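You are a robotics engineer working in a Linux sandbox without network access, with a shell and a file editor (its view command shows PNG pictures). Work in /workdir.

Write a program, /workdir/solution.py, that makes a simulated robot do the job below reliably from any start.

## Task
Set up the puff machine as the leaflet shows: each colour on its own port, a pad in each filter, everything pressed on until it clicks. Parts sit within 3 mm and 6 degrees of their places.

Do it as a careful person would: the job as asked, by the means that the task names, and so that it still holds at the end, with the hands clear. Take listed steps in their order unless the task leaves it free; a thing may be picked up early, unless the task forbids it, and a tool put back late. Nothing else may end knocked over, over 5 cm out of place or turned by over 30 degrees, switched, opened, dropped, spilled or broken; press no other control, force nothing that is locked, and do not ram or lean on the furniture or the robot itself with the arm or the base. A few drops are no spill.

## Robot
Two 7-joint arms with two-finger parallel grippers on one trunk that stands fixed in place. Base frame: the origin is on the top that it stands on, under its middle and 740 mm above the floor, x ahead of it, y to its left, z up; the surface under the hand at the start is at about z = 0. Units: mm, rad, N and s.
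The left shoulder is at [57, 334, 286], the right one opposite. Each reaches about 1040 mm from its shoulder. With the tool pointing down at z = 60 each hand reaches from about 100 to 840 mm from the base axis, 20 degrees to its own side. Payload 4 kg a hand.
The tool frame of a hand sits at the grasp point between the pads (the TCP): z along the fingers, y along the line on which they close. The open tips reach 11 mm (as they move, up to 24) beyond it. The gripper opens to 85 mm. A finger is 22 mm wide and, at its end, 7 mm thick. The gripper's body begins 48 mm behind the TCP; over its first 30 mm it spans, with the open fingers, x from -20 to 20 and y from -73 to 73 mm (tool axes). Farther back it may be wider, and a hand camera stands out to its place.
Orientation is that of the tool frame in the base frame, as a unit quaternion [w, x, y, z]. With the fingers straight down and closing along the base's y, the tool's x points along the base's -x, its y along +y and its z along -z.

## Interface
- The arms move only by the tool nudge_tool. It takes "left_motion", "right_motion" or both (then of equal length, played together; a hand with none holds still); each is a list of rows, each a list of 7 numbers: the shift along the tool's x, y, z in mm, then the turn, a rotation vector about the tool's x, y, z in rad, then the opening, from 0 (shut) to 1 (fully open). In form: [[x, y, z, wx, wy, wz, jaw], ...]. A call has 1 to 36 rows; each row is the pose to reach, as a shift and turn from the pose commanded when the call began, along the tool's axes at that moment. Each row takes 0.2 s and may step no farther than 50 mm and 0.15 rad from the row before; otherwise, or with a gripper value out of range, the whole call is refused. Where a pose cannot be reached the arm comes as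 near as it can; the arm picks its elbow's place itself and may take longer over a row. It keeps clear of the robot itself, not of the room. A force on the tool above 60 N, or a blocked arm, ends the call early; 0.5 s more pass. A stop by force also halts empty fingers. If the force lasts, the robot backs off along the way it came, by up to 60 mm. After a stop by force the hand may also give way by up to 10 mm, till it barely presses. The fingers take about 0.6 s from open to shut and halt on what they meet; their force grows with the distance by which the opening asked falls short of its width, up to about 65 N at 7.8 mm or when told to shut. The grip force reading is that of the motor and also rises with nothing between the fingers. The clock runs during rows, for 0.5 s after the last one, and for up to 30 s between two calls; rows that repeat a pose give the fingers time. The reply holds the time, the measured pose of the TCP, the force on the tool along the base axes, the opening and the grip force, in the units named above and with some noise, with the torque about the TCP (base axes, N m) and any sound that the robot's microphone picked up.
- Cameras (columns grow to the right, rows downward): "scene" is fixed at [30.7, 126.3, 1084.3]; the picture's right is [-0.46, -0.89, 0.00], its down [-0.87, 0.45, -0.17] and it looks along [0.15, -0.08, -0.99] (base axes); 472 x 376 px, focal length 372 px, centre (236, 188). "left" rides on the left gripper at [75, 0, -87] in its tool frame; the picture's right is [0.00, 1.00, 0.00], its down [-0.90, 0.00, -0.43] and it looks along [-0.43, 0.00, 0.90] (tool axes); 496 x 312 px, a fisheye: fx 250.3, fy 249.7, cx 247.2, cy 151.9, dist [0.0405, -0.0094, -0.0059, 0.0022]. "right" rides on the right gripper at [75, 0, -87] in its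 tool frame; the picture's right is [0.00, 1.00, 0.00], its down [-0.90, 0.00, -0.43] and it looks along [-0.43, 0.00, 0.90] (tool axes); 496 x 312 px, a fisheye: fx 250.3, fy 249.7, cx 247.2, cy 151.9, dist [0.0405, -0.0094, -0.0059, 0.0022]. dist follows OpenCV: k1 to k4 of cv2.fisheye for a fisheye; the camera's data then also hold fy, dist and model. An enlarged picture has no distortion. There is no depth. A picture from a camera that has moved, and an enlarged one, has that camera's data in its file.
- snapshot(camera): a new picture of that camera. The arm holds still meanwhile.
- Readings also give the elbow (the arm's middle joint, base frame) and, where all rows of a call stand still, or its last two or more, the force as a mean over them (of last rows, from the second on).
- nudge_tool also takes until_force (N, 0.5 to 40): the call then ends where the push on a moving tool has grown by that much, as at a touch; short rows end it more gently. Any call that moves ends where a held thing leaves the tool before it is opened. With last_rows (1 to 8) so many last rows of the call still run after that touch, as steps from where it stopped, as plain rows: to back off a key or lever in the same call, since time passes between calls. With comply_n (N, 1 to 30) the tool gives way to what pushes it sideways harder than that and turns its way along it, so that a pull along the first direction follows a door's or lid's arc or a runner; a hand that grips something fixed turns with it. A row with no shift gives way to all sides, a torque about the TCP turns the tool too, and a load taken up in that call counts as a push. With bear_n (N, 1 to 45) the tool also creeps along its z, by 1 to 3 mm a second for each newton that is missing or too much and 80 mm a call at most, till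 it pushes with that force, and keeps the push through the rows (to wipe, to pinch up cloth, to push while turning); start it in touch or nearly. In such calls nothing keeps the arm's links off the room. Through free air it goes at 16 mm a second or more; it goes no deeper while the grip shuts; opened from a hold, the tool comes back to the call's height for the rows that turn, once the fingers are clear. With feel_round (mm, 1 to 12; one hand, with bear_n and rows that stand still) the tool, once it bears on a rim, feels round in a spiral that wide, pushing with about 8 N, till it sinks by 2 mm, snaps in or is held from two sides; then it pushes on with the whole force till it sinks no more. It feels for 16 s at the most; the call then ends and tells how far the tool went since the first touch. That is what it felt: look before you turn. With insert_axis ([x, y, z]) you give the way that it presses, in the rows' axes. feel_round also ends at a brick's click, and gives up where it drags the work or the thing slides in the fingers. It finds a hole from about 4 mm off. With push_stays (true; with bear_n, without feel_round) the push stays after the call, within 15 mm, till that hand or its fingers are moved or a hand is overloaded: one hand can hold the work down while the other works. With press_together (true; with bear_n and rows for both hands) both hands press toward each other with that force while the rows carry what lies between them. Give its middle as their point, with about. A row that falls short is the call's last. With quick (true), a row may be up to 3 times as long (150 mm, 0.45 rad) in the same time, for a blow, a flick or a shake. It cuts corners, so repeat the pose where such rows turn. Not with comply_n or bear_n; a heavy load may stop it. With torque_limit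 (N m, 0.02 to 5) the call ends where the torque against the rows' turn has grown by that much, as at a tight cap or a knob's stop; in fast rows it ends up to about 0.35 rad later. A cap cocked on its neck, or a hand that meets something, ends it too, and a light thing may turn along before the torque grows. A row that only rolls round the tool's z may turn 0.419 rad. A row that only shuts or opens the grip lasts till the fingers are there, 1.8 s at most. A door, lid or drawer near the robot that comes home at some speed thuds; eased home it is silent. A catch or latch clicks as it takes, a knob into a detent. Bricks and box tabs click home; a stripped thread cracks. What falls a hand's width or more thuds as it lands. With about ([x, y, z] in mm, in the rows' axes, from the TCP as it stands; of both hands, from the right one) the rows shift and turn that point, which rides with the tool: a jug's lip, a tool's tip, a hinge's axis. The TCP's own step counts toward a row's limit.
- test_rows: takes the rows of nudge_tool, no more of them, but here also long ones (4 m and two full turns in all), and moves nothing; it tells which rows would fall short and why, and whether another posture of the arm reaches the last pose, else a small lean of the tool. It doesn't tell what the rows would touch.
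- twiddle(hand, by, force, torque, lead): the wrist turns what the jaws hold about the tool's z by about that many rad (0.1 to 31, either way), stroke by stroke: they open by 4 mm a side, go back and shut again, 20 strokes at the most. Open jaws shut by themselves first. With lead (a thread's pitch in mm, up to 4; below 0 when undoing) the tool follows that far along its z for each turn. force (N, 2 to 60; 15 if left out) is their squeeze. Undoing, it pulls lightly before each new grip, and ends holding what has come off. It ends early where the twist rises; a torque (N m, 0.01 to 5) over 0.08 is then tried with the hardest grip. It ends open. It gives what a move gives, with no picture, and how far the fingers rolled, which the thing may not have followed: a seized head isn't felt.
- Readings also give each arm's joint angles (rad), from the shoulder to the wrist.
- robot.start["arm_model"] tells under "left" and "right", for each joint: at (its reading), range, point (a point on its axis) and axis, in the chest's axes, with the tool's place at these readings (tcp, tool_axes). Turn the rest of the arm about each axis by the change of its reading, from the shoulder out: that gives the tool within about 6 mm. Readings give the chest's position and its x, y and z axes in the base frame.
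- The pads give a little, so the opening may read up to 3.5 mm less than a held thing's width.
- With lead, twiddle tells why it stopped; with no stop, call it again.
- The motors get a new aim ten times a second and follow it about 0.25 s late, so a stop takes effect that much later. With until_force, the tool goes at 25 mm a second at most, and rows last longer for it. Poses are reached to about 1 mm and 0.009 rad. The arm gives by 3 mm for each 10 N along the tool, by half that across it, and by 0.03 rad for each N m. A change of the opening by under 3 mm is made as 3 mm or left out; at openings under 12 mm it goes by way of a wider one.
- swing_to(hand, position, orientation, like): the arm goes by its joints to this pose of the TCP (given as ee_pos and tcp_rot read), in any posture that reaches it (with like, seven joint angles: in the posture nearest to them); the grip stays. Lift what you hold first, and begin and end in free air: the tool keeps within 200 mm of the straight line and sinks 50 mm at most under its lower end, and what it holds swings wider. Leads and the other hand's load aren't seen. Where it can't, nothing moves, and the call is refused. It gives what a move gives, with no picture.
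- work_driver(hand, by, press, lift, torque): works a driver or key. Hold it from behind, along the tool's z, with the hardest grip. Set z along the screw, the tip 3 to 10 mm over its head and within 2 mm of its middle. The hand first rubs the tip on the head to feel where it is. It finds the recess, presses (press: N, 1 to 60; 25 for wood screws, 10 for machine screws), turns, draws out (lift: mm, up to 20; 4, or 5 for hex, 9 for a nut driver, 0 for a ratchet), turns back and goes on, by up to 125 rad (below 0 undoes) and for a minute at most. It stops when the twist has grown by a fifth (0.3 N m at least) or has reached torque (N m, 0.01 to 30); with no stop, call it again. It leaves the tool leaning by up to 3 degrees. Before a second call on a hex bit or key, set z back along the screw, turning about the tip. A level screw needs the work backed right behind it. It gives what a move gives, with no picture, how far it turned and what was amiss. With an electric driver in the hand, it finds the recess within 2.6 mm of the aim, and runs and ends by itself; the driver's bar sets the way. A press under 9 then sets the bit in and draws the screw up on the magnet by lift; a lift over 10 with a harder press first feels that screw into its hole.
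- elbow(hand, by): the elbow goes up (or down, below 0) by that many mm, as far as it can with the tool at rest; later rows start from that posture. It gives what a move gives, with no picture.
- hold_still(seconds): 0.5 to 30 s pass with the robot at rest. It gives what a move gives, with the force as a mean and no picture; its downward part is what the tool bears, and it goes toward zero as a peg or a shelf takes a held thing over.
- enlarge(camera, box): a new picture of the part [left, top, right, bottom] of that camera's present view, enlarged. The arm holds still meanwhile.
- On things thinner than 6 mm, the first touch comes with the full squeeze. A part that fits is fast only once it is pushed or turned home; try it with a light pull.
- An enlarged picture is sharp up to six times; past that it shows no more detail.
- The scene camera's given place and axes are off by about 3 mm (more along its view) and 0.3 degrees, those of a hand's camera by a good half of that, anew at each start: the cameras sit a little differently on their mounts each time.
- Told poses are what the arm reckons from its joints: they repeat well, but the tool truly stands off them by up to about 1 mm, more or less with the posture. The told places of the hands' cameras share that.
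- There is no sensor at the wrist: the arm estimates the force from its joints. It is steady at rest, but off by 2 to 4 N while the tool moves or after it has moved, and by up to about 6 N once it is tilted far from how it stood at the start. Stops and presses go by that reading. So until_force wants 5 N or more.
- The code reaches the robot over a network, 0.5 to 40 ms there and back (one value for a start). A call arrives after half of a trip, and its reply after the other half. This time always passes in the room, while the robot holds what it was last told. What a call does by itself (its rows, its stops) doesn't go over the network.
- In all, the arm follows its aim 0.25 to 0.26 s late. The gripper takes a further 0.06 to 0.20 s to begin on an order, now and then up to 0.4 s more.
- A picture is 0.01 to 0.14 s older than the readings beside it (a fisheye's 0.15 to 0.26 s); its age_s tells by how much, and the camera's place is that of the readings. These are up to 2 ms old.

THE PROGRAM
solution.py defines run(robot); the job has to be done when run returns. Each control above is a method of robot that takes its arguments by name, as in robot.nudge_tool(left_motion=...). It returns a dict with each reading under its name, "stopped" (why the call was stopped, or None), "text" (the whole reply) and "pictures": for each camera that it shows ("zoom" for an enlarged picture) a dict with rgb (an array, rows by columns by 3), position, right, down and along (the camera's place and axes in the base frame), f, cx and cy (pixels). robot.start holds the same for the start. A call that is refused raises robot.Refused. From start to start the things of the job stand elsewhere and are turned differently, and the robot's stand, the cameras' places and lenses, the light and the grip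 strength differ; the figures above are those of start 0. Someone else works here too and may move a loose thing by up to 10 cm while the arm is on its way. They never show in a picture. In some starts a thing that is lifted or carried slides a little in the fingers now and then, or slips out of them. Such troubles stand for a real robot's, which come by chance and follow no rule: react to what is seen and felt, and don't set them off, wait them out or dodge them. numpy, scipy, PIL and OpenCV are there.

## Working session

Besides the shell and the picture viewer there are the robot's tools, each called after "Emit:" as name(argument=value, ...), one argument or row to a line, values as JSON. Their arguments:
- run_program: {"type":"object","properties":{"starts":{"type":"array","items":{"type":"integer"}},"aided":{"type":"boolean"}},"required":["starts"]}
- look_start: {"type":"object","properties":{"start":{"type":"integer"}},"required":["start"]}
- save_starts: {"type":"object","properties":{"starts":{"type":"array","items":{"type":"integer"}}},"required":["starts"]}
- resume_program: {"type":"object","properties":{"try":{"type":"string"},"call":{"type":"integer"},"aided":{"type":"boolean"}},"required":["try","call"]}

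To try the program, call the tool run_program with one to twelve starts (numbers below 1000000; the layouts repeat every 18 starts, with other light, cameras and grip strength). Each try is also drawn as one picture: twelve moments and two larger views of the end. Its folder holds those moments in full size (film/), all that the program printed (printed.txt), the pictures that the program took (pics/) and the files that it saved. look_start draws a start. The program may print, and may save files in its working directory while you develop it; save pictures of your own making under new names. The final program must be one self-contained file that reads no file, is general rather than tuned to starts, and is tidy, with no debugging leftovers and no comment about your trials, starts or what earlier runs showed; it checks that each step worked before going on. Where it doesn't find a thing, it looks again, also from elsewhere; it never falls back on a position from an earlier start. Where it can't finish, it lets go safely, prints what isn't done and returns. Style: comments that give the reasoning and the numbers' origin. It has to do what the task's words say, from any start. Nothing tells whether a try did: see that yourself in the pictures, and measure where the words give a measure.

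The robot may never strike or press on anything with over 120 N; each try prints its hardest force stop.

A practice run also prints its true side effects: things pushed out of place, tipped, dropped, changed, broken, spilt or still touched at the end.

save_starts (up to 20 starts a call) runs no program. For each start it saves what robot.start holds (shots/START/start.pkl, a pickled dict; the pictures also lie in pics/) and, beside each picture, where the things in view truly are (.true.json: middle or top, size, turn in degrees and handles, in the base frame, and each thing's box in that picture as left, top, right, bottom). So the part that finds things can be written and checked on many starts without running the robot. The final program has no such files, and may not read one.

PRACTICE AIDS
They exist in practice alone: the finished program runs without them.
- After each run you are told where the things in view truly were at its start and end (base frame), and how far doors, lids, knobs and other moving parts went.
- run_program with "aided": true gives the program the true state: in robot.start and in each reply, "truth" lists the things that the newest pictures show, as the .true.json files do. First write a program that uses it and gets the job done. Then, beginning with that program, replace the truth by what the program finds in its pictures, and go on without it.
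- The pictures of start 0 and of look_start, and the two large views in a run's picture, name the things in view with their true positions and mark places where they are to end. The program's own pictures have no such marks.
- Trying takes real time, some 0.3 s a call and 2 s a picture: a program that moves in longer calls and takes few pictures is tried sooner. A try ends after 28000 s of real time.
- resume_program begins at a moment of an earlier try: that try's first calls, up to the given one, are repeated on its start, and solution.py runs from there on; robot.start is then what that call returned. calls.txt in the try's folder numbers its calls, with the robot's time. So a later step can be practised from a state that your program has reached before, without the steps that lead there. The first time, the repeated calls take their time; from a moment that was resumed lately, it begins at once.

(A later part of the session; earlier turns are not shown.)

Emit:
run_program(
  starts=[5,1,2,3],
  aided=true,
)

```text
start 5: the program ran to its end; ended at 1485 s after 910 calls; force stops 0; side effects: none; picture: runs/015_start5/film.png
truly, at the start (base frame, mm): filter pad middle [112.0, 200.0, 7.0], turned 67.0 degrees; filter pad middle [184.0, -181.0, 7.0], turned 121.0 degrees; green filter cup middle [435.0, -23.0, 15.0], turned 33.0 degrees; green filter cover middle [437.0, 99.0, 15.0], turned 138.0 degrees; green seal middle [324.0, -67.0, 9.0], turned -49.0 degrees; green e-cigarette middle [331.0, 403.0, 56.0], turned -98.0 degrees; red filter cup middle [232.0, -46.0, 15.0], turned -169.0 degrees; red filter cover middle [440.0, 310.0, 15.0], turned -153.0 degrees; red seal middle [171.0, 192.0, 9.0], turned 0.0 degrees; red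 e-cigarette middle [292.0, -265.0, 56.0], turned -82.0 degrees; flow tube middle [298.0, -310.0, 58.0], turned -82.0 degrees; puff machine leaflet middle [611.0, 167.0, 133.0], turned -83.0 degrees; parts block middle [325.0, 359.0, 12.0], turned -98.0 degrees; parts block middle [285.0, -221.0, 12.0], turned -82.0 degrees
truly, at the end (base frame, mm): green filter cup middle [315.0, 178.0, 59.0], turned 41.0 degrees; green filter cover middle [315.0, 178.0, 83.0], turned 151.0 degrees; green e-cigarette middle [317.0, 179.0, 152.0], turned -91.0 degrees; red filter cup middle [315.0, 92.0, 59.0], turned -160.0 degrees; red filter cover middle [315.0, 92.0, 83.0], turned 168.0 degrees; red seal middle [315.0, 94.0, 105.0], turned -17.0 degrees; red e-cigarette middle [292.0, -265.0, 56.0], turned -82.0 degrees; flow tube middle [316.0, 17.0, 90.0], turned -87.0 degrees; parts block middle [325.0, 359.0, 12.0], turned -98.0 degrees; parts block middle [285.0, -221.0, 12.0], turned -82.0 degrees
seal over the red port: the red seal does not sit at its place
seal over the red port: the red seal is no longer where it was
[313..383] search ('seal', 'red')
seal over the red port: the red seal is not to be seen
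[383..440] search ('seal', 'red')
seal over the red port: the red seal is not to be seen
[440..497] search ('seal', 'red')
seal over the red port: the red seal is not to be seen
[497..567] search ('seal', 'red')
seal over the red port: the red seal is not to be seen
[567..624] search ('seal', 'red')
seal over the red port: the red seal is not to be seen
[624..694] search ('seal', 'red')
seal over the red port: the red seal is not to be seen
[694..751] search ('seal', 'red')
seal over the red port: the red seal is not to be seen
[751..808] search ('seal', 'red')
seal over the red port: the red seal is not to be seen
NOT DONE: seal over the red port
NOT DONE: e-cigarette over the red port
cpu 149 snaps 7

start 1: the program ran to its end; ended at 580 s after 374 calls; force stops 0; side effects: none; picture: runs/015_start1/film.png
truly, at the start (base frame, mm): filter pad middle [367.0, 121.0, 7.0], turned 73.0 degrees; filter pad middle [381.0, -150.0, 7.0], turned -52.0 degrees; green filter cup middle [262.0, 101.0, 15.0], turned 151.0 degrees; green filter cover middle [155.0, -447.0, 15.0], turned 128.0 degrees; green seal middle [248.0, -354.0, 10.0], turned 156.0 degrees; green e-cigarette middle [300.0, 270.0, 56.0], turned -90.0 degrees; red filter cup middle [367.0, -194.0, 15.0], turned 25.0 degrees; red filter cover middle [158.0, -12.0, 15.0], turned 11.0 degrees; red seal middle [361.0, 112.0, 23.0], turned 179.0 degrees; red e-cigarette middle [289.0, -392.0, 56.0], turned -92.0 degrees; flow tube middle [287.0, -437.0, 58.0], turned -92.0 degrees; puff machine leaflet middle [584.0, -68.0, 133.0], turned -82.0 degrees; parts block middle [290.0, -347.0, 12.0], turned -92.0 degrees; parts block middle [300.0, 225.0, 12.0], turned -90.0 degrees
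truly, at the end (base frame, mm): filter pad middle [265.0, 29.0, 75.0], turned 92.0 degrees; green filter cup middle [265.0, 28.0, 59.0], turned 170.0 degrees; green filter cover middle [82.0, -513.0, 15.0], turned 128.0 degrees; green seal middle [248.0, -354.0, 10.0], turned 156.0 degrees; green e-cigarette middle [300.0, 270.0, 56.0], turned -90.0 degrees; red filter cup middle [265.0, -58.0, 59.0], turned -16.0 degrees; red filter cover middle [265.0, -58.0, 83.0], turned 36.0 degrees; red seal middle [265.0, -57.0, 101.0], turned 92.0 degrees; red e-cigarette middle [265.0, -57.0, 151.0], turned -102.0 degrees; flow tube middle [265.0, -134.0, 91.0], turned -104.0 degrees; parts block middle [290.0, -347.0, 12.0], turned -92.0 degrees; parts block middle [300.0, 225.0, 12.0], turned -90.0 degrees
REFUSED swing_to it found no way there; nothing moved
cover over the green port: the fingers shut to 0.0 mm on the green cover
REFUSED swing_to it found no way there; nothing moved
cover over the green port: the green cover is no longer where it was
[254..270] search ('cover', 'green')
cover over the green port: the left hand has no clear way to [  87. -508.  110.]
cover over the green port: the left hand has no clear way to [  87. -508.  110.]
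cover over the green port: the left hand has no clear way to [  87. -508.  110.]
cover over the green port: the left hand has no clear way to [  87. -508.  110.]
cover over the green port: the left hand has no clear way to [  87. -508.  110.]
cover over the green port: the left hand has no clear way to [  87. -508.  110.]
cover over the green port: the left hand has no clear way to [  87. -508.  110.]
cover over the green port: the left hand has no clear way to [  87. -508.  110.]
NOT DONE: cover over the green port
seal over the red port: the red seal is no longer where it was
[284..291] search ('seal', 'red')
NOT DONE: seal over the green port
   stop: 342 stopped in row 1 (right hand): it sank and bears again, or is held from two sides; the commanded pose is now the measured one
NOT DONE: e-cigarette over the green port
cpu 82 snaps 6

start 2: the program crashed; ended at 544 s after 368 calls; force stops 0; side effects: none; picture: runs/015_start2/film.png
truly, at the start (base frame, mm): filter pad middle [810.0, 112.0, 7.0], turned 59.0 degrees; filter pad middle [196.0, 82.0, 7.0], turned 126.0 degrees; green filter cup middle [722.0, -94.0, 15.0], turned 15.0 degrees; green filter cover middle [532.0, 208.0, 15.0], turned -65.0 degrees; green seal middle [596.0, -22.0, 9.0], turned 82.0 degrees; green e-cigarette middle [910.0, 7.0, 56.0], turned 174.0 degrees; red filter cup middle [646.0, 109.0, 15.0], turned 165.0 degrees; red filter cover middle [916.0, -159.0, 15.0], turned 156.0 degrees; red seal middle [706.0, 56.0, 9.0], turned 43.0 degrees; red e-cigarette middle [209.0, -109.0, 56.0], turned -155.0 degrees; flow tube middle [168.0, -128.0, 58.0], turned -155.0 degrees; puff machine leaflet middle [602.0, -278.0, 133.0], turned 169.0 degrees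; parts block middle [249.0, -90.0, 12.0], turned -155.0 degrees
truly, at the end (base frame, mm): filter pad middle [629.0, 35.0, 75.0], turned 52.0 degrees; filter pad middle [542.0, 35.0, 75.0], turned 56.0 degrees; green filter cup middle [628.0, 35.0, 59.0], turned 15.0 degrees; green filter cover middle [532.0, 208.0, 15.0], turned -65.0 degrees; green seal middle [596.0, -22.0, 9.0], turned 82.0 degrees; green e-cigarette middle [910.0, 7.0, 56.0], turned 174.0 degrees; red filter cup middle [542.0, 35.0, 59.0], turned 178.0 degrees; red filter cover middle [542.0, 35.0, 83.0], turned 130.0 degrees; red seal middle [706.0, 56.0, 9.0], turned 43.0 degrees; red e-cigarette middle [209.0, -109.0, 56.0], turned -155.0 degrees; flow tube middle [168.0, -128.0, 58.0], turned -155.0 degrees; parts block middle [249.0, -90.0, 12.0], turned -155.0 degrees; puff machine leaflet middle [602.0, -278.0, 133.0], turned 169.0 degrees
ked (upper arm on something outside); the commanded pose is now the measured one
   stop: 361 stopped in row 2 (right hand): the arm was blocked (upper arm on something outside); the commanded pose is now the measured one
flow tube over the white port: the right hand was stopped on its way: stopped in row 2 (right hand): the arm was blocked (upper arm on something outside); the commanded pose is now the measured one
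   stop: 363 stopped in row 2 (right hand): the arm was blocked (upper arm on something outside); the commanded pose is now the measured one
flow tube over the white port: the right hand was stopped on its way: stopped in row 2 (right hand): the arm was blocked (upper arm on something outside); the commanded pose is now the measured one
   stop: 365 stopped in row 2 (right hand): the arm was blocked (upper arm on something outside); the commanded pose is now the measured one
flow tube over the white port: the right hand was stopped on its way: stopped in row 2 (right hand): the arm was blocked (upper arm on something outside); the commanded pose is now the measured one
   stop: 367 stopped in row 2 (right hand): the arm was blocked (upper arm on something outside); the commanded pose is now the measured one
flow tube over the white port: the right hand was stopped on its way: stopped in row 2 (right hand): the arm was blocked (upper arm on something outside); the commanded pose is now the measured one
NOT DONE: flow tube over the white port
   stop: 368 stopped in row 2 (right hand): the arm was blocked (upper arm on something outside); the commanded pose is now the measured one
cpu 88 snaps 3
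Traceback (most recent call last):
  File "solution.py", line 2046, in run
    try: work(job)
         ~~~~^^^^^
  File "solution.py", line 1974, in work
    job.rest(hand)
    ~~~~~~~~^^^^^^
  File "solution.py", line 1110, in rest
    self.travel(hand, position, axes, make_room=False)
    ~~~~~~~~~~~^^^^^^^^^^^^^^^^^^^^^^^^^^^^^^^^^^^^^^^
  File "solution.py", line 1167, in travel
    raise Trouble(f"the {hand.side} hand was stopped on its way: {stopped}")
<run_path>.Trouble: the right hand was stopped on its way: stopped in row 2 (right hand): the arm was blocked (upper arm on something outside); the commanded pose is now the measured one

start 3: the program ran to its end; ended at 484 s after 322 calls; force stops 0; side effects: none; picture: runs/015_start3/film.png
truly, at the start (base frame, mm): filter pad middle [508.0, 16.0, 7.0], turned 128.0 degrees; filter pad middle [211.0, -300.0, 7.0], turned 155.0 degrees; green filter cup middle [516.0, 65.0, 15.0], turned 172.0 degrees; green filter cover middle [465.0, -137.0, 15.0], turned -27.0 degrees; green seal middle [420.0, -368.0, 10.0], turned 90.0 degrees; green e-cigarette middle [274.0, 344.0, 56.0], turned -69.0 degrees; red filter cup middle [474.0, -30.0, 15.0], turned -39.0 degrees; red filter cover middle [219.0, -57.0, 15.0], turned -161.0 degrees; red seal middle [283.0, 428.0, 9.0], turned 29.0 degrees; red e-cigarette middle [342.0, -364.0, 56.0], turned -96.0 degrees; flow tube middle [337.0, -409.0, 58.0], turned -96.0 degrees; parts block middle [290.0, 302.0, 12.0], turned -69.0 degrees; parts block middle [348.0, -320.0, 12.0], turned -96.0 degrees; puff machine leaflet middle [659.0, -39.0, 133.0], turned -90.0 degrees
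truly, at the end (base frame, mm): filter pad middle [315.0, -7.0, 75.0], turned 114.0 degrees; filter pad middle [164.0, -386.0, 7.0], turned 148.0 degrees; green filter cup middle [315.0, 78.0, 59.0], turned -162.0 degrees; green filter cover middle [465.0, -137.0, 15.0], turned -27.0 degrees; green seal middle [420.0, -368.0, 10.0], turned 90.0 degrees; red filter cup middle [315.0, -8.0, 59.0], turned -43.0 degrees; red filter cover middle [315.0, -8.0, 83.0], turned -136.0 degrees; red seal middle [315.0, -8.0, 101.0], turned 48.0 degrees; red e-cigarette middle [315.0, -8.0, 152.0], turned -103.0 degrees; flow tube middle [315.0, -84.0, 90.0], turned -97.0 degrees; parts block middle [290.0, 302.0, 12.0], turned -69.0 degrees; parts block middle [348.0, -320.0, 12.0], turned -96.0 degrees
pad over the green port: the fingers shut to 35.7 mm on the pad
pad over the green port: the pad is no longer where it was
[206..208] search ('pad', 'white')
pad over the green port: the pad is not to be seen
[208..208] search ('pad', 'white')
pad over the green port: the pad is not to be seen
[208..208] search ('pad', 'white')
pad over the green port: the pad is not to be seen
[208..208] search ('pad', 'white')
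pad over the green port: the pad is not to be seen
[208..208] search ('pad', 'white')
pad over the green port: the pad is not to be seen
[208..208] search ('pad', 'white')
pad over the green port: the pad is not to be seen
[208..208] search ('pad', 'white')
pad over the green port: the pad is not to be seen
[208..208] search ('pad', 'white')
pad over the green port: the pad is not to be seen
NOT DONE: pad over the green port
NOT DONE: cover over the green port
NOT DONE: seal over the green port
NOT DONE: e-cigarette over the green port
cpu 73 snaps 6
```

```bash
cd /workdir; ls; wc -l src/*.py dev/*.py; ls runs | tail -20
```

```text
dev
pics
runs
shots
solution.py
src
start0
    62 src/a_head.py
    91 src/b_shapes.py
   104 src/c_solids.py
   162 src/d_arm.py
    86 src/e_view.py
   178 src/f_fixtures.py
   347 src/g_parts.py
   206 src/h_scene.py
   251 src/i_survey.py
   173 src/j_grips.py
   314 src/k_job.py
   101 dev/base0.py
     4 dev/build.py
     9 dev/calls.py
    17 dev/caselib.py
    17 dev/cases.py
    38 dev/d1.py
    38 dev/dimfit.py
    19 dev/dims.py
    32 dev/fit0.py
    34 dev/g1.py
    24 dev/grab.py
    14 dev/k0.py
    42 dev/lib.py
    12 dev/m.py
    19 dev/mont.py
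     9 dev/pics.py
    30 dev/replay.py
    10 dev/t0.py
    17 dev/t1.py
    21 dev/t2.py
    12 dev/t3.py
    11 dev/t4.py
    16 dev/t5.py
    18 dev/t6.py
    29 dev/x_log.py
    24 dev/x_pano.py
    45 dev/x_run.py
    12 dev/x_survey.py
  2648 total
008_start0
009_start0
010_start0
010_start13
010_start2
011_start13
011_start2
012_start1
013_start2
013_start3
013_start4
013_start5
013_start6
013_start8
014_start0
014_start5
015_start1
015_start2
015_start3
015_start5
```

```bash
cd /workdir; cat src/a_head.py src/b_shapes.py src/c_solids.py src/d_arm.py
```

```text
"""Sets up the puff machine as its leaflet shows.

The leaflet's steps: a filter cup on each coloured port, a pad in each cup, a cover on each
cup, a seal in each cover, an e-cigarette in each seal, and the flow tube on the white port.

Every part is a body of revolution, so its pose is a foot point and an axis (pointing up once
it is fitted), and its turn about that axis is free. The program surveys the table with the
hand cameras, calibrates them on the machine's ports, and then for each part: fits its model
to enlarged pictures, plans a grip that is clear of everything both on the table and on the
machine, measures the part in the fingers together with its socket, presses it on until it
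snaps and looks at the result. Units: mm, rad, N; base frame unless said otherwise.
"""
import dataclasses
import functools
import itertools

import cv2
import numpy as np
from scipy import ndimage
from scipy.spatial.transform import Rotation

EX, EY, EZ = np.eye(3)


class Trouble(Exception):
    """A step did not work; the text says what was seen or felt."""


def unit(v):
    v = np.asarray(v, float)
    return v / np.maximum(np.linalg.norm(v, axis=-1, keepdims=True), 1e-9)


def turn(vector):
    return Rotation.from_rotvec(vector).as_matrix()


def level(azimuth):
    return np.array([np.cos(azimuth), np.sin(azimuth), 0.0])


def angle(a, b):
    return float(np.arccos(np.clip(unit(a) @ unit(b), -1, 1)))


def apart(a, b):
    """Distance of two points as seen from above."""
    return float(np.hypot(a[0] - b[0], a[1] - b[1]))


def frame_of(axis):
    """A rotation whose z is the axis and whose y is level."""
    y = np.cross(EZ, axis)
    y = unit(y) if np.linalg.norm(y) > 1e-6 else EY
    return np.column_stack([np.cross(y, axis), y, axis])


def shortest_turn(a, b):
    """The smallest rotation that takes direction a to direction b."""
    about = np.cross(a, b)
    about = unit(about) if np.linalg.norm(about) > 1e-6 else frame_of(a)[:, 1]
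    return turn(about * angle(a, b))


# ---------------------------------------------------------------- what the things look like

class Shape:
    """A body of revolution.

    outline: (radius, height) corners from the axis at the foot round to the axis at the top.
    marks: those rings that show as clear edges inside the silhouette.
    drums: (radius, from, to) cylinders that enclose it, for clearances.
    painted: the cylinders that have its red, green or white colour, if not all do.
    """
    CELL = 0.1

    def __init__(self, outline, marks, drums, painted=None):
        self.outline, self.drums, self.painted = np.array(outline, float), drums, painted or drums
        self.radius, self.length = self.outline.max(axis=0)
        self.solid = np.zeros((int(self.length / self.CELL) + 4, int(self.radius / self.CELL) + 3), np.uint8)
        cv2.fillPoly(self.solid, [np.round(self.outline / self.CELL + (0, 1)).astype(np.int32)], 1)
        rings = sorted({ring for ring in outline if ring[0] > 0} | set(marks))
        points = []
        for r, h in rings:
            count = int(20 + 2.2 * r)
            points += [(r, h, 2 * np.pi * (k + 0.5) / count, (r, h) in marks) for k in range(count)]
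        self.rings = np.array(points)
        # Outer walls show as straight edges where the view grazes them.
        self.walls = np.array([(r0, h) for (r0, h0), (r1, h1) in zip(outline, outline[1:])
                               if r0 == r1 > 0 and h1 - h0 > 3 for h in np.arange(h0 + 1, h1 - 0.5, 1.5)])

    def contains(self, points):
        column = (np.hypot(points[..., 0], points[..., 1]) / self.CELL + 0.5).astype(int)
        row = (points[..., 2] / self.CELL + 1.5).astype(int)
        return self.solid[np.clip(row, 0, len(self.solid) - 1), np.minimum(column, self.solid.shape[1] - 1)] > 0

    def edges(self, eye):
        """Edges seen from the eye (all in the shape's own frame).

        Gives their points, their directions across edge and view (outward on the silhouette),
        and which of them lie on the silhouette.
        """
        r, h, around, marked = self.rings.T
        points = np.column_stack([r * np.cos(around), r * np.sin(around), h])
        along = np.column_stack([-np.sin(around), np.cos(around), 0 * h])
        r, h = self.walls.T
        off_axis = np.hypot(eye[0], eye[1])
        r, h = r[r < off_axis - 3], h[r < off_axis - 3]
        for side in (-1, 1):
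            around = np.arctan2(eye[1], eye[0]) + side * np.arccos(r / off_axis)
            points = np.vstack([points, np.column_stack([r * np.cos(around), r * np.sin(around), h])])
            along = np.vstack([along, np.tile(EZ, (len(r), 1))])
            marked = np.r_[marked, np.ones(len(r))]
        to_eye = unit(eye - points)
        across = unit(np.cross(along, to_eye))
        steps = np.r_[0:2:0.4, 2:12:1.0, 12:60:2.5]
        front, behind = [], []
        for side in (-0.25, 0.25):
            beside = (points + side * across)[:, None]
            front.append(self.contains(beside + steps[2:, None] * to_eye[:, None]).any(axis=1))
            behind.append(self.contains(beside - steps[:, None] * to_eye[:, None]).any(axis=1))
        free = [~(f | b) for f, b in zip(front, behind)]
        outer = free[0] != free[1]
        keep = outer | ((marked > 0) & ~(front[0] & front[1]))
        across[free[0]] *= -1
        return points[keep], across[keep], outer[keep]

    def lowest(self, axis):
        """Height of its lowest point over the foot when it points along the axis."""
        return float((self.outline[:, 1] * axis[2] - self.outline[:, 0] * np.hypot(*axis[:2])).min())


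# All measured on calibrated, enlarged pictures and checked against the finger gap.
SHAPES = {
    "cup": Shape([(0, 0), (5.3, 0), (5.9, 0.6), (5.9, 12), (23.3, 12), (24.95, 13.6), (24.95, 23.2), (22.5, 23.2),
                  (22.5, 28.1), (21.4, 29), (20.1, 29), (20.1, 23.9), (0, 23.9)],
                 [(20.1, 29), (3, 23.9), (22.5, 26.2), (5.3, 0)], [(6, 0, 12), (25, 12, 23), (22.5, 23, 29)]),
    "pad": Shape([(0, 0), (19.2, 0), (19.95, 0.7), (19.95, 12.8), (19, 14), (0, 14)],
                 [(17.5, 14), (17.5, 0)], [(20, 0, 14)], painted=[(17.5, 13.9, 14)]),
    "cover": Shape([(0, 14), (22.9, 14), (22.9, 0), (26.15, 0), (26.15, 17), (24.3, 19), (10.5, 19),
                    (10.5, 28.3), (9.9, 29), (7.3, 29), (6.3, 27.8), (6.3, 19), (0, 19)],
                   [(6.3, 27.8), (10.5, 28.3), (22.9, 0)], [(26.4, 0, 19), (10.6, 19, 29)]),
    "seal": Shape([(0, 0), (5.2, 0), (5.9, 0.75), (5.9, 9), (9.42, 9), (9.42, 24.4), (8.75, 25), (5.5, 25),
                   (4.45, 24), (4.45, 11), (0, 11)],
                  [(4.45, 24)], [(6, 0, 9), (9.5, 9, 25)]),
    "e-cigarette": Shape([(0, 0), (3.65, 0), (4.2, 0.7), (4.2, 103.3), (3.65, 104), (0, 104)],
                         [(4.2, 28.3), (4.2, 100.5)], [(4.3, 0, 104)], painted=[(4.2, 28.3, 100.5)]),
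    "flow tube": Shape([(0, 0), (5.3, 0), (5.9, 0.6), (5.9, 12), (10.87, 12), (10.87, 22), (10.05, 22), (10.05, 82),
                        (10.87, 82), (10.87, 91), (10, 92), (0, 92)],
                       [(10, 92), (10.87, 82), (10.05, 22)], [(6, 0, 12), (11, 12, 92)]),
    "port": Shape([(0, 0), (15.9, 0), (15.9, 13), (14.9, 14), (7.35, 14), (6.15, 12.8), (6.15, 2), (0, 2)],
                  [(6.15, 12.8)], [(16, 0, 14)]),
}


# ---------------------------------------------------------------- room taken up by things and arms

def box(low, high, origin=np.zeros(3), axes=np.eye(3), round_=False):
    """A solid between two corners in the given frame; a round one is a drum about its z."""
    low, high = np.array(low, float), np.array(high, float)
    return origin + axes @ (low + high) / 2, axes, (high - low) / 2, round_


def drum(radius, low, high, origin=np.zeros(3), axes=np.eye(3)):
    return box((-radius, -radius, low), (radius, radius, high), origin, axes, True)


def rod(start, end, radius):
    return drum(radius, 0, np.linalg.norm(end - start), start, frame_of(unit(end - start)))


def moved(solids, origin, axes):
    return [(origin + axes @ middle, axes @ own, half, round_) for middle, own, half, round_ in solids]


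class Space:
    """Solids to measure distances to."""

    def __init__(self, solids):
        self.middle, self.axes, self.half, self.round = (np.array(column) for column in zip(*solids))

    def _distances(self, points, which):
        local = np.abs((points[None] - self.middle[which, None]) @ self.axes[which])
        out = local - self.half[which, None]
        round_ = self.round[which]
        out[round_, :, 0] = np.hypot(local[round_, :, 0], local[round_, :, 1]) - self.half[which][round_, :1]
        out[round_, :, 1] = -1e3
        return np.linalg.norm(np.maximum(out, 0), axis=2) + np.minimum(out.max(axis=2), 0)

    def distance(self, points, cap):
        """Each point's distance to the nearest solid (below 0 inside), at most cap."""
        middle = points.mean(axis=0, keepdims=True)
        spread = np.linalg.norm(points - middle, axis=1).max()
        near = np.flatnonzero(self._distances(middle, np.arange(len(self.half)))[:, 0] < spread + cap)
        if len(near) == 0:
            return np.full(len(points), float(cap))
        return np.minimum(self._distances(points, near).min(axis=0), cap)

    def hides(self, points, eye):
        """Which of the points lie behind a solid as seen from the eye."""
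        start = (points[None] - self.middle[:, None]) @ self.axes
        way = (eye - points)[None] @ self.axes
        way[np.abs(way) < 1e-6] = 1e-6
        half = self.half[:, None]
        first, last = np.sort([(-half - start) / way, (half - start) / way], axis=0)
        first, last = np.maximum(first.max(axis=2), 0), np.minimum(last.min(axis=2), 1)
        # A drum is met if the stretch through its box comes near enough to its axis.
        nearest = np.clip(-(start * way)[..., :2].sum(axis=2) / (way[..., :2] ** 2).sum(axis=2), first, last)
        off_axis = np.linalg.norm((start + nearest[..., None] * way)[..., :2], axis=2)
        return ((first < last) & (~self.round[:, None] | (off_axis < half[..., 0]))).any(axis=0)


def skin(solids, spacing):
    """Points on the surfaces of the solids."""
    points = []
    for middle, axes, half, round_ in solids:
        ticks = [np.linspace(-h, h, int(np.ceil(2 * h / spacing)) + 1) for h in half]
        local = np.array(list(itertools.product(*ticks)))
        local = local[(np.abs(local) >= half - 1e-6).any(axis=1)]
        if round_:
            off_axis = np.maximum(np.hypot(local[:, 0], local[:, 1]), 1e-6)
            local[:, :2] *= (np.abs(local[:, :2]).max(axis=1) / off_axis)[:, None]
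        points.append(middle + local @ axes.T)
    return np.vstack(points)


def tip_reach(gap):
    """How far the tips stand beyond the TCP: they ride on 57.5 mm links, 11 mm out when open."""
    return np.sqrt(57.5 ** 2 - (gap / 2 - 5.7) ** 2) - 33


@functools.lru_cache(maxsize=None)
def gripper(gap):
    """Fingers and body in the tool frame, as measured on side views of a hand."""
    w, e = gap / 2, tip_reach(gap)
    fingers, body = [], []
    for mirror in (np.eye(3), np.diag([1.0, -1, 1])):
        fingers += [box((-11, w, e - 7), (11, w + 7.5, e), axes=mirror),
                    box((-11, w, e - 41), (11, w + 13.5, e - 7), axes=mirror)]
        body += [box((-15, w - 2, e - 62), (15, w + 34, e - 41), axes=mirror),
                 box((-20, max(w - 20, 0), e - 80), (20, min(w + 48, 76), e - 62), axes=mirror)]
    body += [box((-20, -66 - w / 4, -100), (20, 66 + w / 4, min(e - 80, -60))),
             box((-20, -28, -60), (20, 28, -48)), drum(39, -180, -100),
             box((35, -16, -130), (98, 16, -80)), box((-56, -16, -124), (-30, 16, -81)),
             box((35, -46, -178), (80, 46, -128))]
    return fingers, body


@functools.lru_cache(maxsize=None)
def gripper_skin(gap):
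    fingers, body = gripper(gap)
    return skin(fingers, 5.5), skin(body, 15)


# The robot's own fixed parts: the two arm columns and the camera mast, which leans backward.
ROBOT_BASE = [drum(52, 0, 340, np.array([60.0, 330, 0])), drum(52, 0, 340, np.array([60.0, -330, 0])),
              drum(48, 0, 70), drum(62, 70, 130), drum(30, 130, 600)]


# ---------------------------------------------------------------- the arms

DOWN = np.diag([-1.0, 1, -1])
UPPER_ARM, FOREARM, WRIST = 420.8, 314.4, 309.5     # link lengths out of robot.start["arm_model"]
FULL_GAP = 85.0
CAMERA = np.array([75.0, 0, -87])                   # in the tool frame; columns: right, down, along
CAMERA_AXES = np.column_stack([EY, (-0.902, 0, -0.432), (-0.432, 0, 0.902)])


def about_z(angles):
    return turn(np.multiply.outer(angles, EZ))


def about_y(angles):
    return turn(np.multiply.outer(angles, EY))


class Hand:
    """One arm with its gripper and camera. A pose is a TCP position with the tool's axes.

    The joints turn about z, y, z, y, z, y, z. The arm likes its elbow upright over the line from
    shoulder to wrist (third joint at zero), so that is the posture planned with.
    """

    def __init__(self, robot, readings, side):
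        self.robot, self.readings, self.side = robot, readings, side
        self.outward = 1 if side == "left" else -1
        self.shoulder = np.array([60, 330 * self.outward, 285.8])
        self.signs = np.array([-1, 1, 1, 1, 1, 1, 1] if side == "left" else [1, 1, -1, 1, -1, 1, -1])
        self.opening = FULL_GAP
        self.camera_error = np.zeros(6)     # shift and turn of the camera from its told place
        self.colour_cast = np.ones(3)
        self.load = None                    # the held thing, in the tool frame
        self.hold = None                    # how it was meant to be held
        self.snapped = False

    def reading(self, name):
        return np.array(self.readings[f"{self.side}_{name}"], float)

    @property
    def pose(self):
        w, x, y, z = self.reading("tcp_rot")
        return self.reading("ee_pos"), Rotation.from_quat([x, y, z, w]).as_matrix()

    @property
    def gap(self):
        return float(self.reading("finger_gap"))

    def joints(self, positions, axes):
        """Joint angles for poses, and a cost that is infinite out of reach and grows near limits."""
        wrist = positions - WRIST * axes[..., 2] - self.shoulder
        span = np.linalg.norm(wrist, axis=-1)
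        bend = np.arccos(np.clip((span ** 2 - UPPER_ARM ** 2 - FOREARM ** 2) / (2 * UPPER_ARM * FOREARM), -1, 1))
        heading = np.arctan2(wrist[..., 1], wrist[..., 0])
        lift = (np.arccos(wrist[..., 2] / span)
                - np.arctan2(FOREARM * np.sin(bend), UPPER_ARM + FOREARM * np.cos(bend)))
        rest = np.swapaxes(about_z(heading) @ about_y(lift + bend), -1, -2) @ axes * (-1, -1, 1)
        angles = np.stack([heading, lift, 0 * lift, bend, np.arctan2(rest[..., 1, 2], rest[..., 0, 2]),
                           np.arccos(np.clip(rest[..., 2, 2], -1, 1)),
                           np.arctan2(rest[..., 2, 1], -rest[..., 2, 0])], axis=-1)
        # Inside the joints' ranges, and away from a stretched elbow or a straight wrist.
        low = np.array([-2.2, -1.0, -1, 0.35, -2.0, 0.4, -2.9])
        high = np.array([2.2, 1.9, 1, 2.47, 2.0, 1.98, 2.9])
        room = np.minimum(angles - low, high - angles)
        cost = (np.maximum(1 - room / 0.3, 0) ** 2).sum(axis=-1)
        return angles, np.where(room.min(axis=-1) < 0, np.inf, cost)

    def forward(self, angles):
        """Elbow, wrist, TCP and tool axes at the given joint angles."""
        t = np.moveaxis(angles, -1, 0)
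        axes = about_z(t[0]) @ about_y(t[1])
        elbow = self.shoulder + UPPER_ARM * axes[..., 2]
        axes = axes @ about_z(t[2]) @ about_y(t[3])
        wrist = elbow + FOREARM * axes[..., 2]
        axes = axes @ about_z(t[4]) @ about_y(t[5]) @ about_z(t[6]) * (-1, -1, 1)
        return elbow, wrist, wrist + WRIST * axes[..., 2], axes

    def solids(self, angles=None):
        """The room that arm and gripper take up, now or at the given joint angles."""
        if angles is None:
            angles = self.reading("joint angles") * self.signs
        elbow, wrist, position, axes = self.forward(angles)
        fingers, body = gripper(round(self.gap))
        return moved(fingers + body, position, axes) + [
            rod(self.shoulder, elbow, 60), rod(elbow, wrist, 55),
            drum(48, -WRIST - 50, -180, position, axes), drum(65, -65, 65, elbow)]

    def solids_in_own_view(self):
        """Fingers and knuckles; the rest of the hand is behind its camera."""
        fingers, body = gripper(round(self.gap))
        return moved(fingers + body[:6], *self.pose)

    def call(self, control, **arguments):
        reply = getattr(self.robot, control)(**arguments)
        self.readings.update({name: value for name, value in reply.items() if name != "pictures"})
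        heard = " ".join(line for line in reply["text"].splitlines() if line.startswith("heard"))
        self.snapped |= "snap" in heard or "click" in heard
        return reply

    def follow(self, poses, stride=45.0, **options):
        """Moves through the poses on straight stretches. Returns why it was stopped, or None."""
        steps, (position, axes) = [], self.pose
        for next_position, next_axes in poses:
            twist = Rotation.from_matrix(axes.T @ next_axes).as_rotvec()
            count = int(np.ceil(max(np.linalg.norm(next_position - position) / stride,
                                    np.linalg.norm(twist) / 0.12, 1e-6)))
            steps += [(position + (next_position - position) * k / count, axes @ turn(twist * k / count))
                      for k in range(1, count + 1)]
            position, axes = next_position, next_axes
        while steps:
            # Rows count from the measured pose, so each call also takes out the last one's error.
            position, axes = self.pose
            rows = []
            while steps and len(rows) < 36:
                row = np.r_[axes.T @ (steps[0][0] - position), Rotation.from_matrix(axes.T @ steps[0][1]).as_rotvec()]
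                step = row - (rows[-1] if rows else 0)
                excess = max(np.linalg.norm(step[:3]) / 49.5, np.linalg.norm(step[3:]) / 0.148)
                if rows and excess > 1:
                    break
                if excess > 4:
                    return "fell short"
                rows.append(row - step * (1 - 1 / excess) if excess > 1 else row)
                if excess <= 1:
                    steps.pop(0)
            motion = [[*map(float, row), self.opening / FULL_GAP] for row in rows]
            stopped = self.call("nudge_tool", **{f"{self.side}_motion": motion}, **options)["stopped"]
            if stopped:
                return stopped
            if steps and np.linalg.norm(self.pose[0] - position - axes @ rows[-1][:3]) > 30:
                return "fell short"
        return None

    def arc(self, start, end):
        """Poses from one set of joint angles to another with all joints turning evenly."""
        _, _, positions, axes = self.forward(np.linspace(start, end, 200))
        twists = Rotation.from_matrix(np.swapaxes(axes[:-1], 1, 2) @ axes[1:]).magnitude()
        rows = np.r_[0, np.cumsum(np.maximum(np.linalg.norm(np.diff(positions, axis=0), axis=1) / 43, twists / 0.115))]
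        shares = np.interp(np.linspace(0, rows[-1], int(rows[-1]) + 2), rows, np.linspace(0, 1, 200))
        return start + shares[1:, None] * (end - start)

    def go(self, position, axes, **options):
        return self.follow([(position, axes)], **options)

    def shift(self, way, **options):
        position, axes = self.pose
        return self.go(position + way, axes, **options)

    def set_opening(self, opening):
        self.opening = float(np.clip(opening, 0, FULL_GAP))
        self.call("nudge_tool", **{f"{self.side}_motion": [[0, 0, 0, 0, 0, 0, self.opening / FULL_GAP]]})

    def swing(self, position, axes):
        """Goes by the joints into the planned posture. Tells whether it did."""
        x, y, z, w = Rotation.from_matrix(axes).as_quat()
        like = self.joints(position, axes)[0] * self.signs
        try:
            return not self.call("swing_to", hand=self.side, position=position.tolist(),
                                 orientation=[float(w), float(x), float(y), float(z)], like=like.tolist())["stopped"]
        except self.robot.Refused:
            return False
```

```bash
cd /workdir; cat src/e_view.py src/f_fixtures.py
```

```text
# ---------------------------------------------------------------- pictures

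class View:
    """A picture with its camera. Pixel k spans k..k+1, as in the robot's camera data."""

    def __init__(self, picture, hand, robot_solids):
        self.picture, self.hand, self.robot_solids = picture, hand, robot_solids
        self.f = np.array([picture["f"], picture.get("fy", picture["f"])])
        self.centre = np.array([picture["cx"], picture["cy"]])
        self.size = np.array(picture["rgb"].shape[1::-1])
        self.fisheye = np.array(picture["dist"]) if "dist" in picture else None
        self.correct(hand.camera_error)
        self.balance(hand.colour_cast)

    def correct(self, error):
        told = np.column_stack([self.picture[name] for name in ("right", "down", "along")])
        self.eye = self.picture["position"] + told @ error[:3]
        self.axes = told @ turn(error[3:])

    def balance(self, cast):
        raw = cv2.GaussianBlur(self.picture["rgb"].astype(np.float32), (0, 0), 0.8)
        rgb = raw / cast.astype(np.float32)
        # A channel that is clipped at 255 is truly brighter: as bright as the brightest, on white.
        self.rgb = rgb + np.clip((raw - 244) / 8, 0, 1) * (rgb.max(axis=2, keepdims=True) - rgb)

    def _bent(self, off_axis):
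        return off_axis * np.polyval(np.r_[self.fisheye[::-1], 1], off_axis ** 2)

    def project(self, points):
        local = (points - self.eye) @ self.axes
        if self.fisheye is None:
            return self.centre + self.f * local[..., :2] / np.maximum(local[..., 2:], 1e-3)
        radius = np.maximum(np.hypot(local[..., :1], local[..., 1:2]), 1e-9)
        # Past 75 degrees, beyond the picture's corners, the lens polynomial would fold back.
        bent = self._bent(np.minimum(np.arctan2(radius, local[..., 2:]), 1.3))
        return self.centre + self.f * local[..., :2] * bent / radius

    def rays(self, pixels):
        flat = (np.asarray(pixels, float) - self.centre) / self.f
        if self.fisheye is not None:
            bent, grid = np.maximum(np.linalg.norm(flat, axis=-1, keepdims=True), 1e-9), np.linspace(0, 1.3, 200)
            flat = flat / bent * np.tan(np.interp(bent, self._bent(grid), grid))
        return unit(np.concatenate([flat, np.ones_like(flat[..., :1])], axis=-1) @ self.axes.T)

    def at_height(self, pixels, height):
        rays = self.rays(pixels)
        return self.eye + rays * (height - self.eye[2]) / np.minimum(rays[..., 2:], -0.05)

    def frames(self, points, border=2):
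        pixels = self.project(points)
        return ((pixels > border) & (pixels < self.size - border)).all(axis=-1)

    def sample(self, image, points):
        """The image's values where the points (rows by columns by 3) fall; 0 outside."""
        pixels = (self.project(points) - 0.5).astype(np.float32)
        return cv2.remap(image, pixels, None, cv2.INTER_LINEAR)

    def free(self):
        return self.clear_of(self.robot_solids)

    def clear_of(self, solids):
        """1 where the picture shows none of the solids, else 0 (judged on every third pixel)."""
        grid = np.stack(np.meshgrid(*(np.arange(1.5, n, 3) for n in self.size)), axis=-1)
        hidden = Space(solids).hides(self.eye + 2500 * self.rays(grid).reshape(-1, 3), self.eye)
        hidden = cv2.dilate(hidden.reshape(grid.shape[:2]).astype(np.uint8), np.ones((3, 3)))
        return 1 - cv2.resize(hidden, tuple(self.size), interpolation=cv2.INTER_NEAREST).astype(np.float32)


def tint(rgb, colour):
    """How strongly balanced pixels show a colour, whatever their brightness; grey gives 0 or less."""
    r, g, b = np.moveaxis(rgb, -1, 0)
    if colour == "red":         # wood and tan have more green than blue
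        return (r - g - 1.5 * np.maximum(g - b, 0)) / (r + 12)
    if colour == "green":
        return (g - np.maximum(r, b)) / (g + 12)
    return (np.minimum(g, b) - r - 2 * np.maximum(g - b, 0)) / (g + 12)


def lightness(rgb, window):
    """Log of how much whiter each pixel is than most of the window round it."""
    grey = rgb.min(axis=2)
    ground = cv2.medianBlur(np.clip(grey, 0, 255).astype(np.uint8), window)
    return np.log((grey + 4) / (ground + np.float32(4)))


# ---------------------------------------------------------------- machine, blocks and leaflet

MACHINE = np.array([117.5, 45, 42])         # half length, half width, height
BLOCK = np.array([105, 26, 24])
BLOCK_HOLES = (-90, -70, -45, 0, 45, 70, 90)    # four of these, by which way round it lies
# The leaflet is an A3 board that leans back by 30 degrees; its frame sits at its lower edge.
BOARD = np.array([210, 297])
BOARD_AXES = np.column_stack([EX, (0, 0.5, 0.866), (0, -0.866, 0.5)])


class Fixture:
    """A large thing that stays on the table, at a place (x, y, yaw)."""

    def __init__(self, kind, place):
        self.kind, self.place = kind, np.array(place, float)
        self.origin, self.axes = np.r_[place[:2], 0], about_z(place[2])
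        self.size = (MACHINE if kind == "machine" else BLOCK).astype(float)
        self.top = float(self.size[2])

    def carries(self, point):
        """Whether its flat top is under the point."""
        return self.kind != "leaflet" and bool((np.abs((point - self.origin) @ self.axes)[:2] < self.size[:2]).all())

    def solids(self):
        local = [box(self.size * (-1, -1, 0), self.size)]
        if self.kind == "machine":          # the tabs that it is screwed down by
            local.append(box((-self.size[0] - 11, -24, 0), (self.size[0] + 11, 24, 5)))
        if self.kind == "leaflet":          # board and stand, with spare room: it is placed less exactly
            local = [box((-216, 0, -12), (216, 303, 6), axes=BOARD_AXES), box((-216, 80, 0), (216, 195, 130))]
        return moved(local, self.origin, self.axes)


def table_grid(cell):
    """Points of the table's plane as far as the arms reach, x down the rows."""
    x, y = np.meshgrid(np.arange(-100, 1150, cell), np.arange(-900, 900, cell), indexing="ij")
    return np.dstack([x, y, 0 * x])


def mosaic(views, images, points, masks=None):
    """The mean of what the views show at the points; near views count most."""
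    total, weight = 0, 1e-9
    for k, (view, image) in enumerate(zip(views, images)):
        seen = view.sample(view.free if masks is None else masks[k], points) > 0.99
        seen = seen * 300 / np.linalg.norm(points - view.eye, axis=-1)
        total, weight = total + seen ** 2 * view.sample(image, points), weight + seen ** 2
    return (total / weight).astype(np.float32)


def rim(half_x, half_y, grown, spacing):
    """Points round a rectangle, pushed outward by grown; their order doesn't depend on that."""
    xs, ys = (np.linspace(-half + 4, half - 4, int(2 * half / spacing) + 1) for half in (half_x, half_y))
    return np.array([(x, side * (half_y + grown), 0) for x in xs for side in (-1, 1)]
                    + [(side * (half_x + grown), y, 0) for y in ys for side in (-1, 1)])


def face(half_x, half_y, spacing):
    return np.array([(x, y, 0) for x in np.arange(-half_x + 4, half_x - 3, spacing)
                     for y in np.arange(-half_y + 4, half_y - 3, spacing)])


def scan(views, images, inside, outside, yaws, cell, masks=None):
    """For each yaw and table cell: how much more the images show inside a pattern than outside."""
    grid = table_grid(cell)
    points = np.vstack([inside, outside])
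    weights = np.r_[np.full(len(inside), 1 / len(inside)), np.full(len(outside), -1 / len(outside))]
    reach = int(np.hypot(points[:, 0], points[:, 1]).max() / cell) + 2
    scores = np.zeros((len(yaws), *grid.shape[:2]), np.float32)
    heights = points[:, 2].round()
    for height in np.unique(heights):
        layer = mosaic(views, images, grid + height * EZ, masks)
        for k, yaw in enumerate(yaws):
            kernel = np.zeros((2 * reach + 1, 2 * reach + 1), np.float32)
            cells = np.round(points[heights == height] @ about_z(yaw).T / cell).astype(int) + reach
            np.add.at(kernel, (cells[:, 0], cells[:, 1]), weights[heights == height])
            scores[k] += cv2.filter2D(layer, -1, kernel, borderType=cv2.BORDER_CONSTANT)
    return scores, grid


def best_place(scores, grid, yaws):
    k, row, column = np.unravel_index(scores.argmax(), scores.shape)
    return np.r_[grid[row, column, :2], yaws[k]], float(scores.max())


def settle_outline(views, images, place, outline, widths, most):
    """Shifts and turns a place till the images step down across its outline, ever more sharply.

    outline(grown) gives its points; a step counts up to most. Returns the place and the mean step.
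    """
    steps = np.array(list(itertools.product((0, -0.5, 0.5, -1, 1), repeat=3)))
    for width in widths:
        pairs = np.array([outline(-width), outline(width)])
        tried = place + steps * width * (1, 1, 1 / np.hypot(pairs[..., 0], pairs[..., 1]).max())
        inner, outer = (points @ np.swapaxes(about_z(tried[:, 2]), 1, 2) + tried[:, None] * (1, 1, 0)
                        for points in pairs)
        total, count = 0, 1e-9
        for view, image in zip(views, images):
            seen = np.minimum(view.sample(view.free, inner), view.sample(view.free, outer)).min(axis=0) > 0.99
            step = np.clip(view.sample(image, inner) - view.sample(image, outer), -most / 4, most)
            total, count = total + (step * seen).sum(axis=1), count + seen.sum()
        place = tried[np.argmax(total)]
    return place, float(np.max(total) / count)


def find_machine(views):
    """The slate-blue box and its three ports by colour, or None."""
    blue = [np.clip(tint(view.rgb, "blue"), 0, 0.2) for view in views]
    yaws, top = np.radians(np.arange(0, 180, 4)), MACHINE[2] * EZ
    scores, grid = scan(views, blue, face(*MACHINE[:2], 5) + top, rim(*MACHINE[:2], 20, 5) + top, yaws, 5)
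    place, score = best_place(scores, grid, yaws)
    if score < 0.05:
        return None
    place, _ = settle_outline(views, blue, place, lambda grown: rim(*MACHINE[:2], grown, 8) + top, (8, 5, 3), 0.2)
    machine = Fixture("machine", place)
    tops = machine.origin + (np.mgrid[-110:110:1.0, -35:35:1.0, 55:56].reshape(3, 220, 70).T @ machine.axes.T)
    ring = cv2.circle(np.zeros((33, 33), np.float32), (16, 16), 11, 1, 8)
    ports = {}
    for colour in ("red", "green", "white"):
        images = [lightness(view.rgb, 31) if colour == "white" else tint(view.rgb, colour) for view in views]
        shown = cv2.filter2D(mosaic(views, images, tops), -1, ring / ring.sum(), borderType=cv2.BORDER_CONSTANT)
        if shown.max() < 0.1:
            return None
        ports[colour] = tops[np.unravel_index(shown.argmax(), shown.shape)] * (1, 1, 0) + top
    return machine, ports


def find_leaflet(views, machine):
    """The one large slanted face that is full of print, or None."""
    greys = [view.rgb.mean(axis=2) + 5 for view in views]
    paper = [cv2.morphologyEx(grey, cv2.MORPH_CLOSE, np.ones((15, 15))) for grey in greys]
    ink = [np.clip(1 - grey / blank - 0.08, 0, 0.25) for grey, blank in zip(greys, paper)]
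    masks = [view.clear_of(view.robot_solids + machine.solids()) for view in views]

    def on_board(points):
        points = (points + BOARD[1] / 2 * EY) @ BOARD_AXES.T
        return np.column_stack([points[:, :2], np.maximum(points[:, 2], 0)])

    def outline(grown, spacing=14):
        return on_board(rim(BOARD[0], BOARD[1] / 2, grown, spacing))

    inside = on_board(face(BOARD[0], BOARD[1] / 2, 36))
    inside = np.vstack([inside, inside + 12 * EX, inside + 24 * EX])
    yaws = np.radians(np.arange(0, 360, 6))
    scores, grid = scan(views, ink, inside, np.vstack([outline(25, 36), outline(50, 36)]), yaws, 10, masks)
    for k, yaw in enumerate(yaws):      # it is there to be read: its face is toward the machine
        scores[k][(machine.origin - grid) @ about_z(yaw)[:, 1] > -50] = 0
    place, score = best_place(scores, grid, yaws)
    if score < 0.015:
        return None
    place, _ = settle_outline(views, [np.log(blank) for blank in paper], place, outline,
                              (24, 24, 16, 16, 10, 6, 4, 3), 0.2)
    return Fixture("leaflet", place)


def block_outline(grown):
    return rim(*BLOCK[:2], grown, 6) + BLOCK[2] * EZ


def find_blocks(views, others):
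    """Long pale tops, at most two."""
    solids = [solid for other in others for solid in other.solids()]
    masks = [view.clear_of(view.robot_solids + solids) for view in views]
    pale = [np.clip(lightness(view.rgb, 71), -0.05, 0.25) for view in views]
    yaws = np.radians(np.arange(0, 180, 4))
    scores, grid = scan(views, pale, face(*BLOCK[:2], 4) + BLOCK[2] * EZ, block_outline(12), yaws, 4, masks)
    blocks = []
    for _ in range(6):
        place, score = best_place(scores, grid, yaws)
        if score < 0.08 or len(blocks) == 2:
            break
        place, step = settle_outline(views, [np.log(view.rgb.min(axis=2) + 4) for view in views], place,
                                     block_outline, (6, 4, 3, 2), 0.3)
        block = Fixture("block", place)
        scores[:, (np.abs((grid - block.origin) @ block.axes)[..., :2] < BLOCK[:2] + (70, 25)).all(axis=-1)] = 0
        if step > 0.1:
            blocks.append(block)
    return blocks
```

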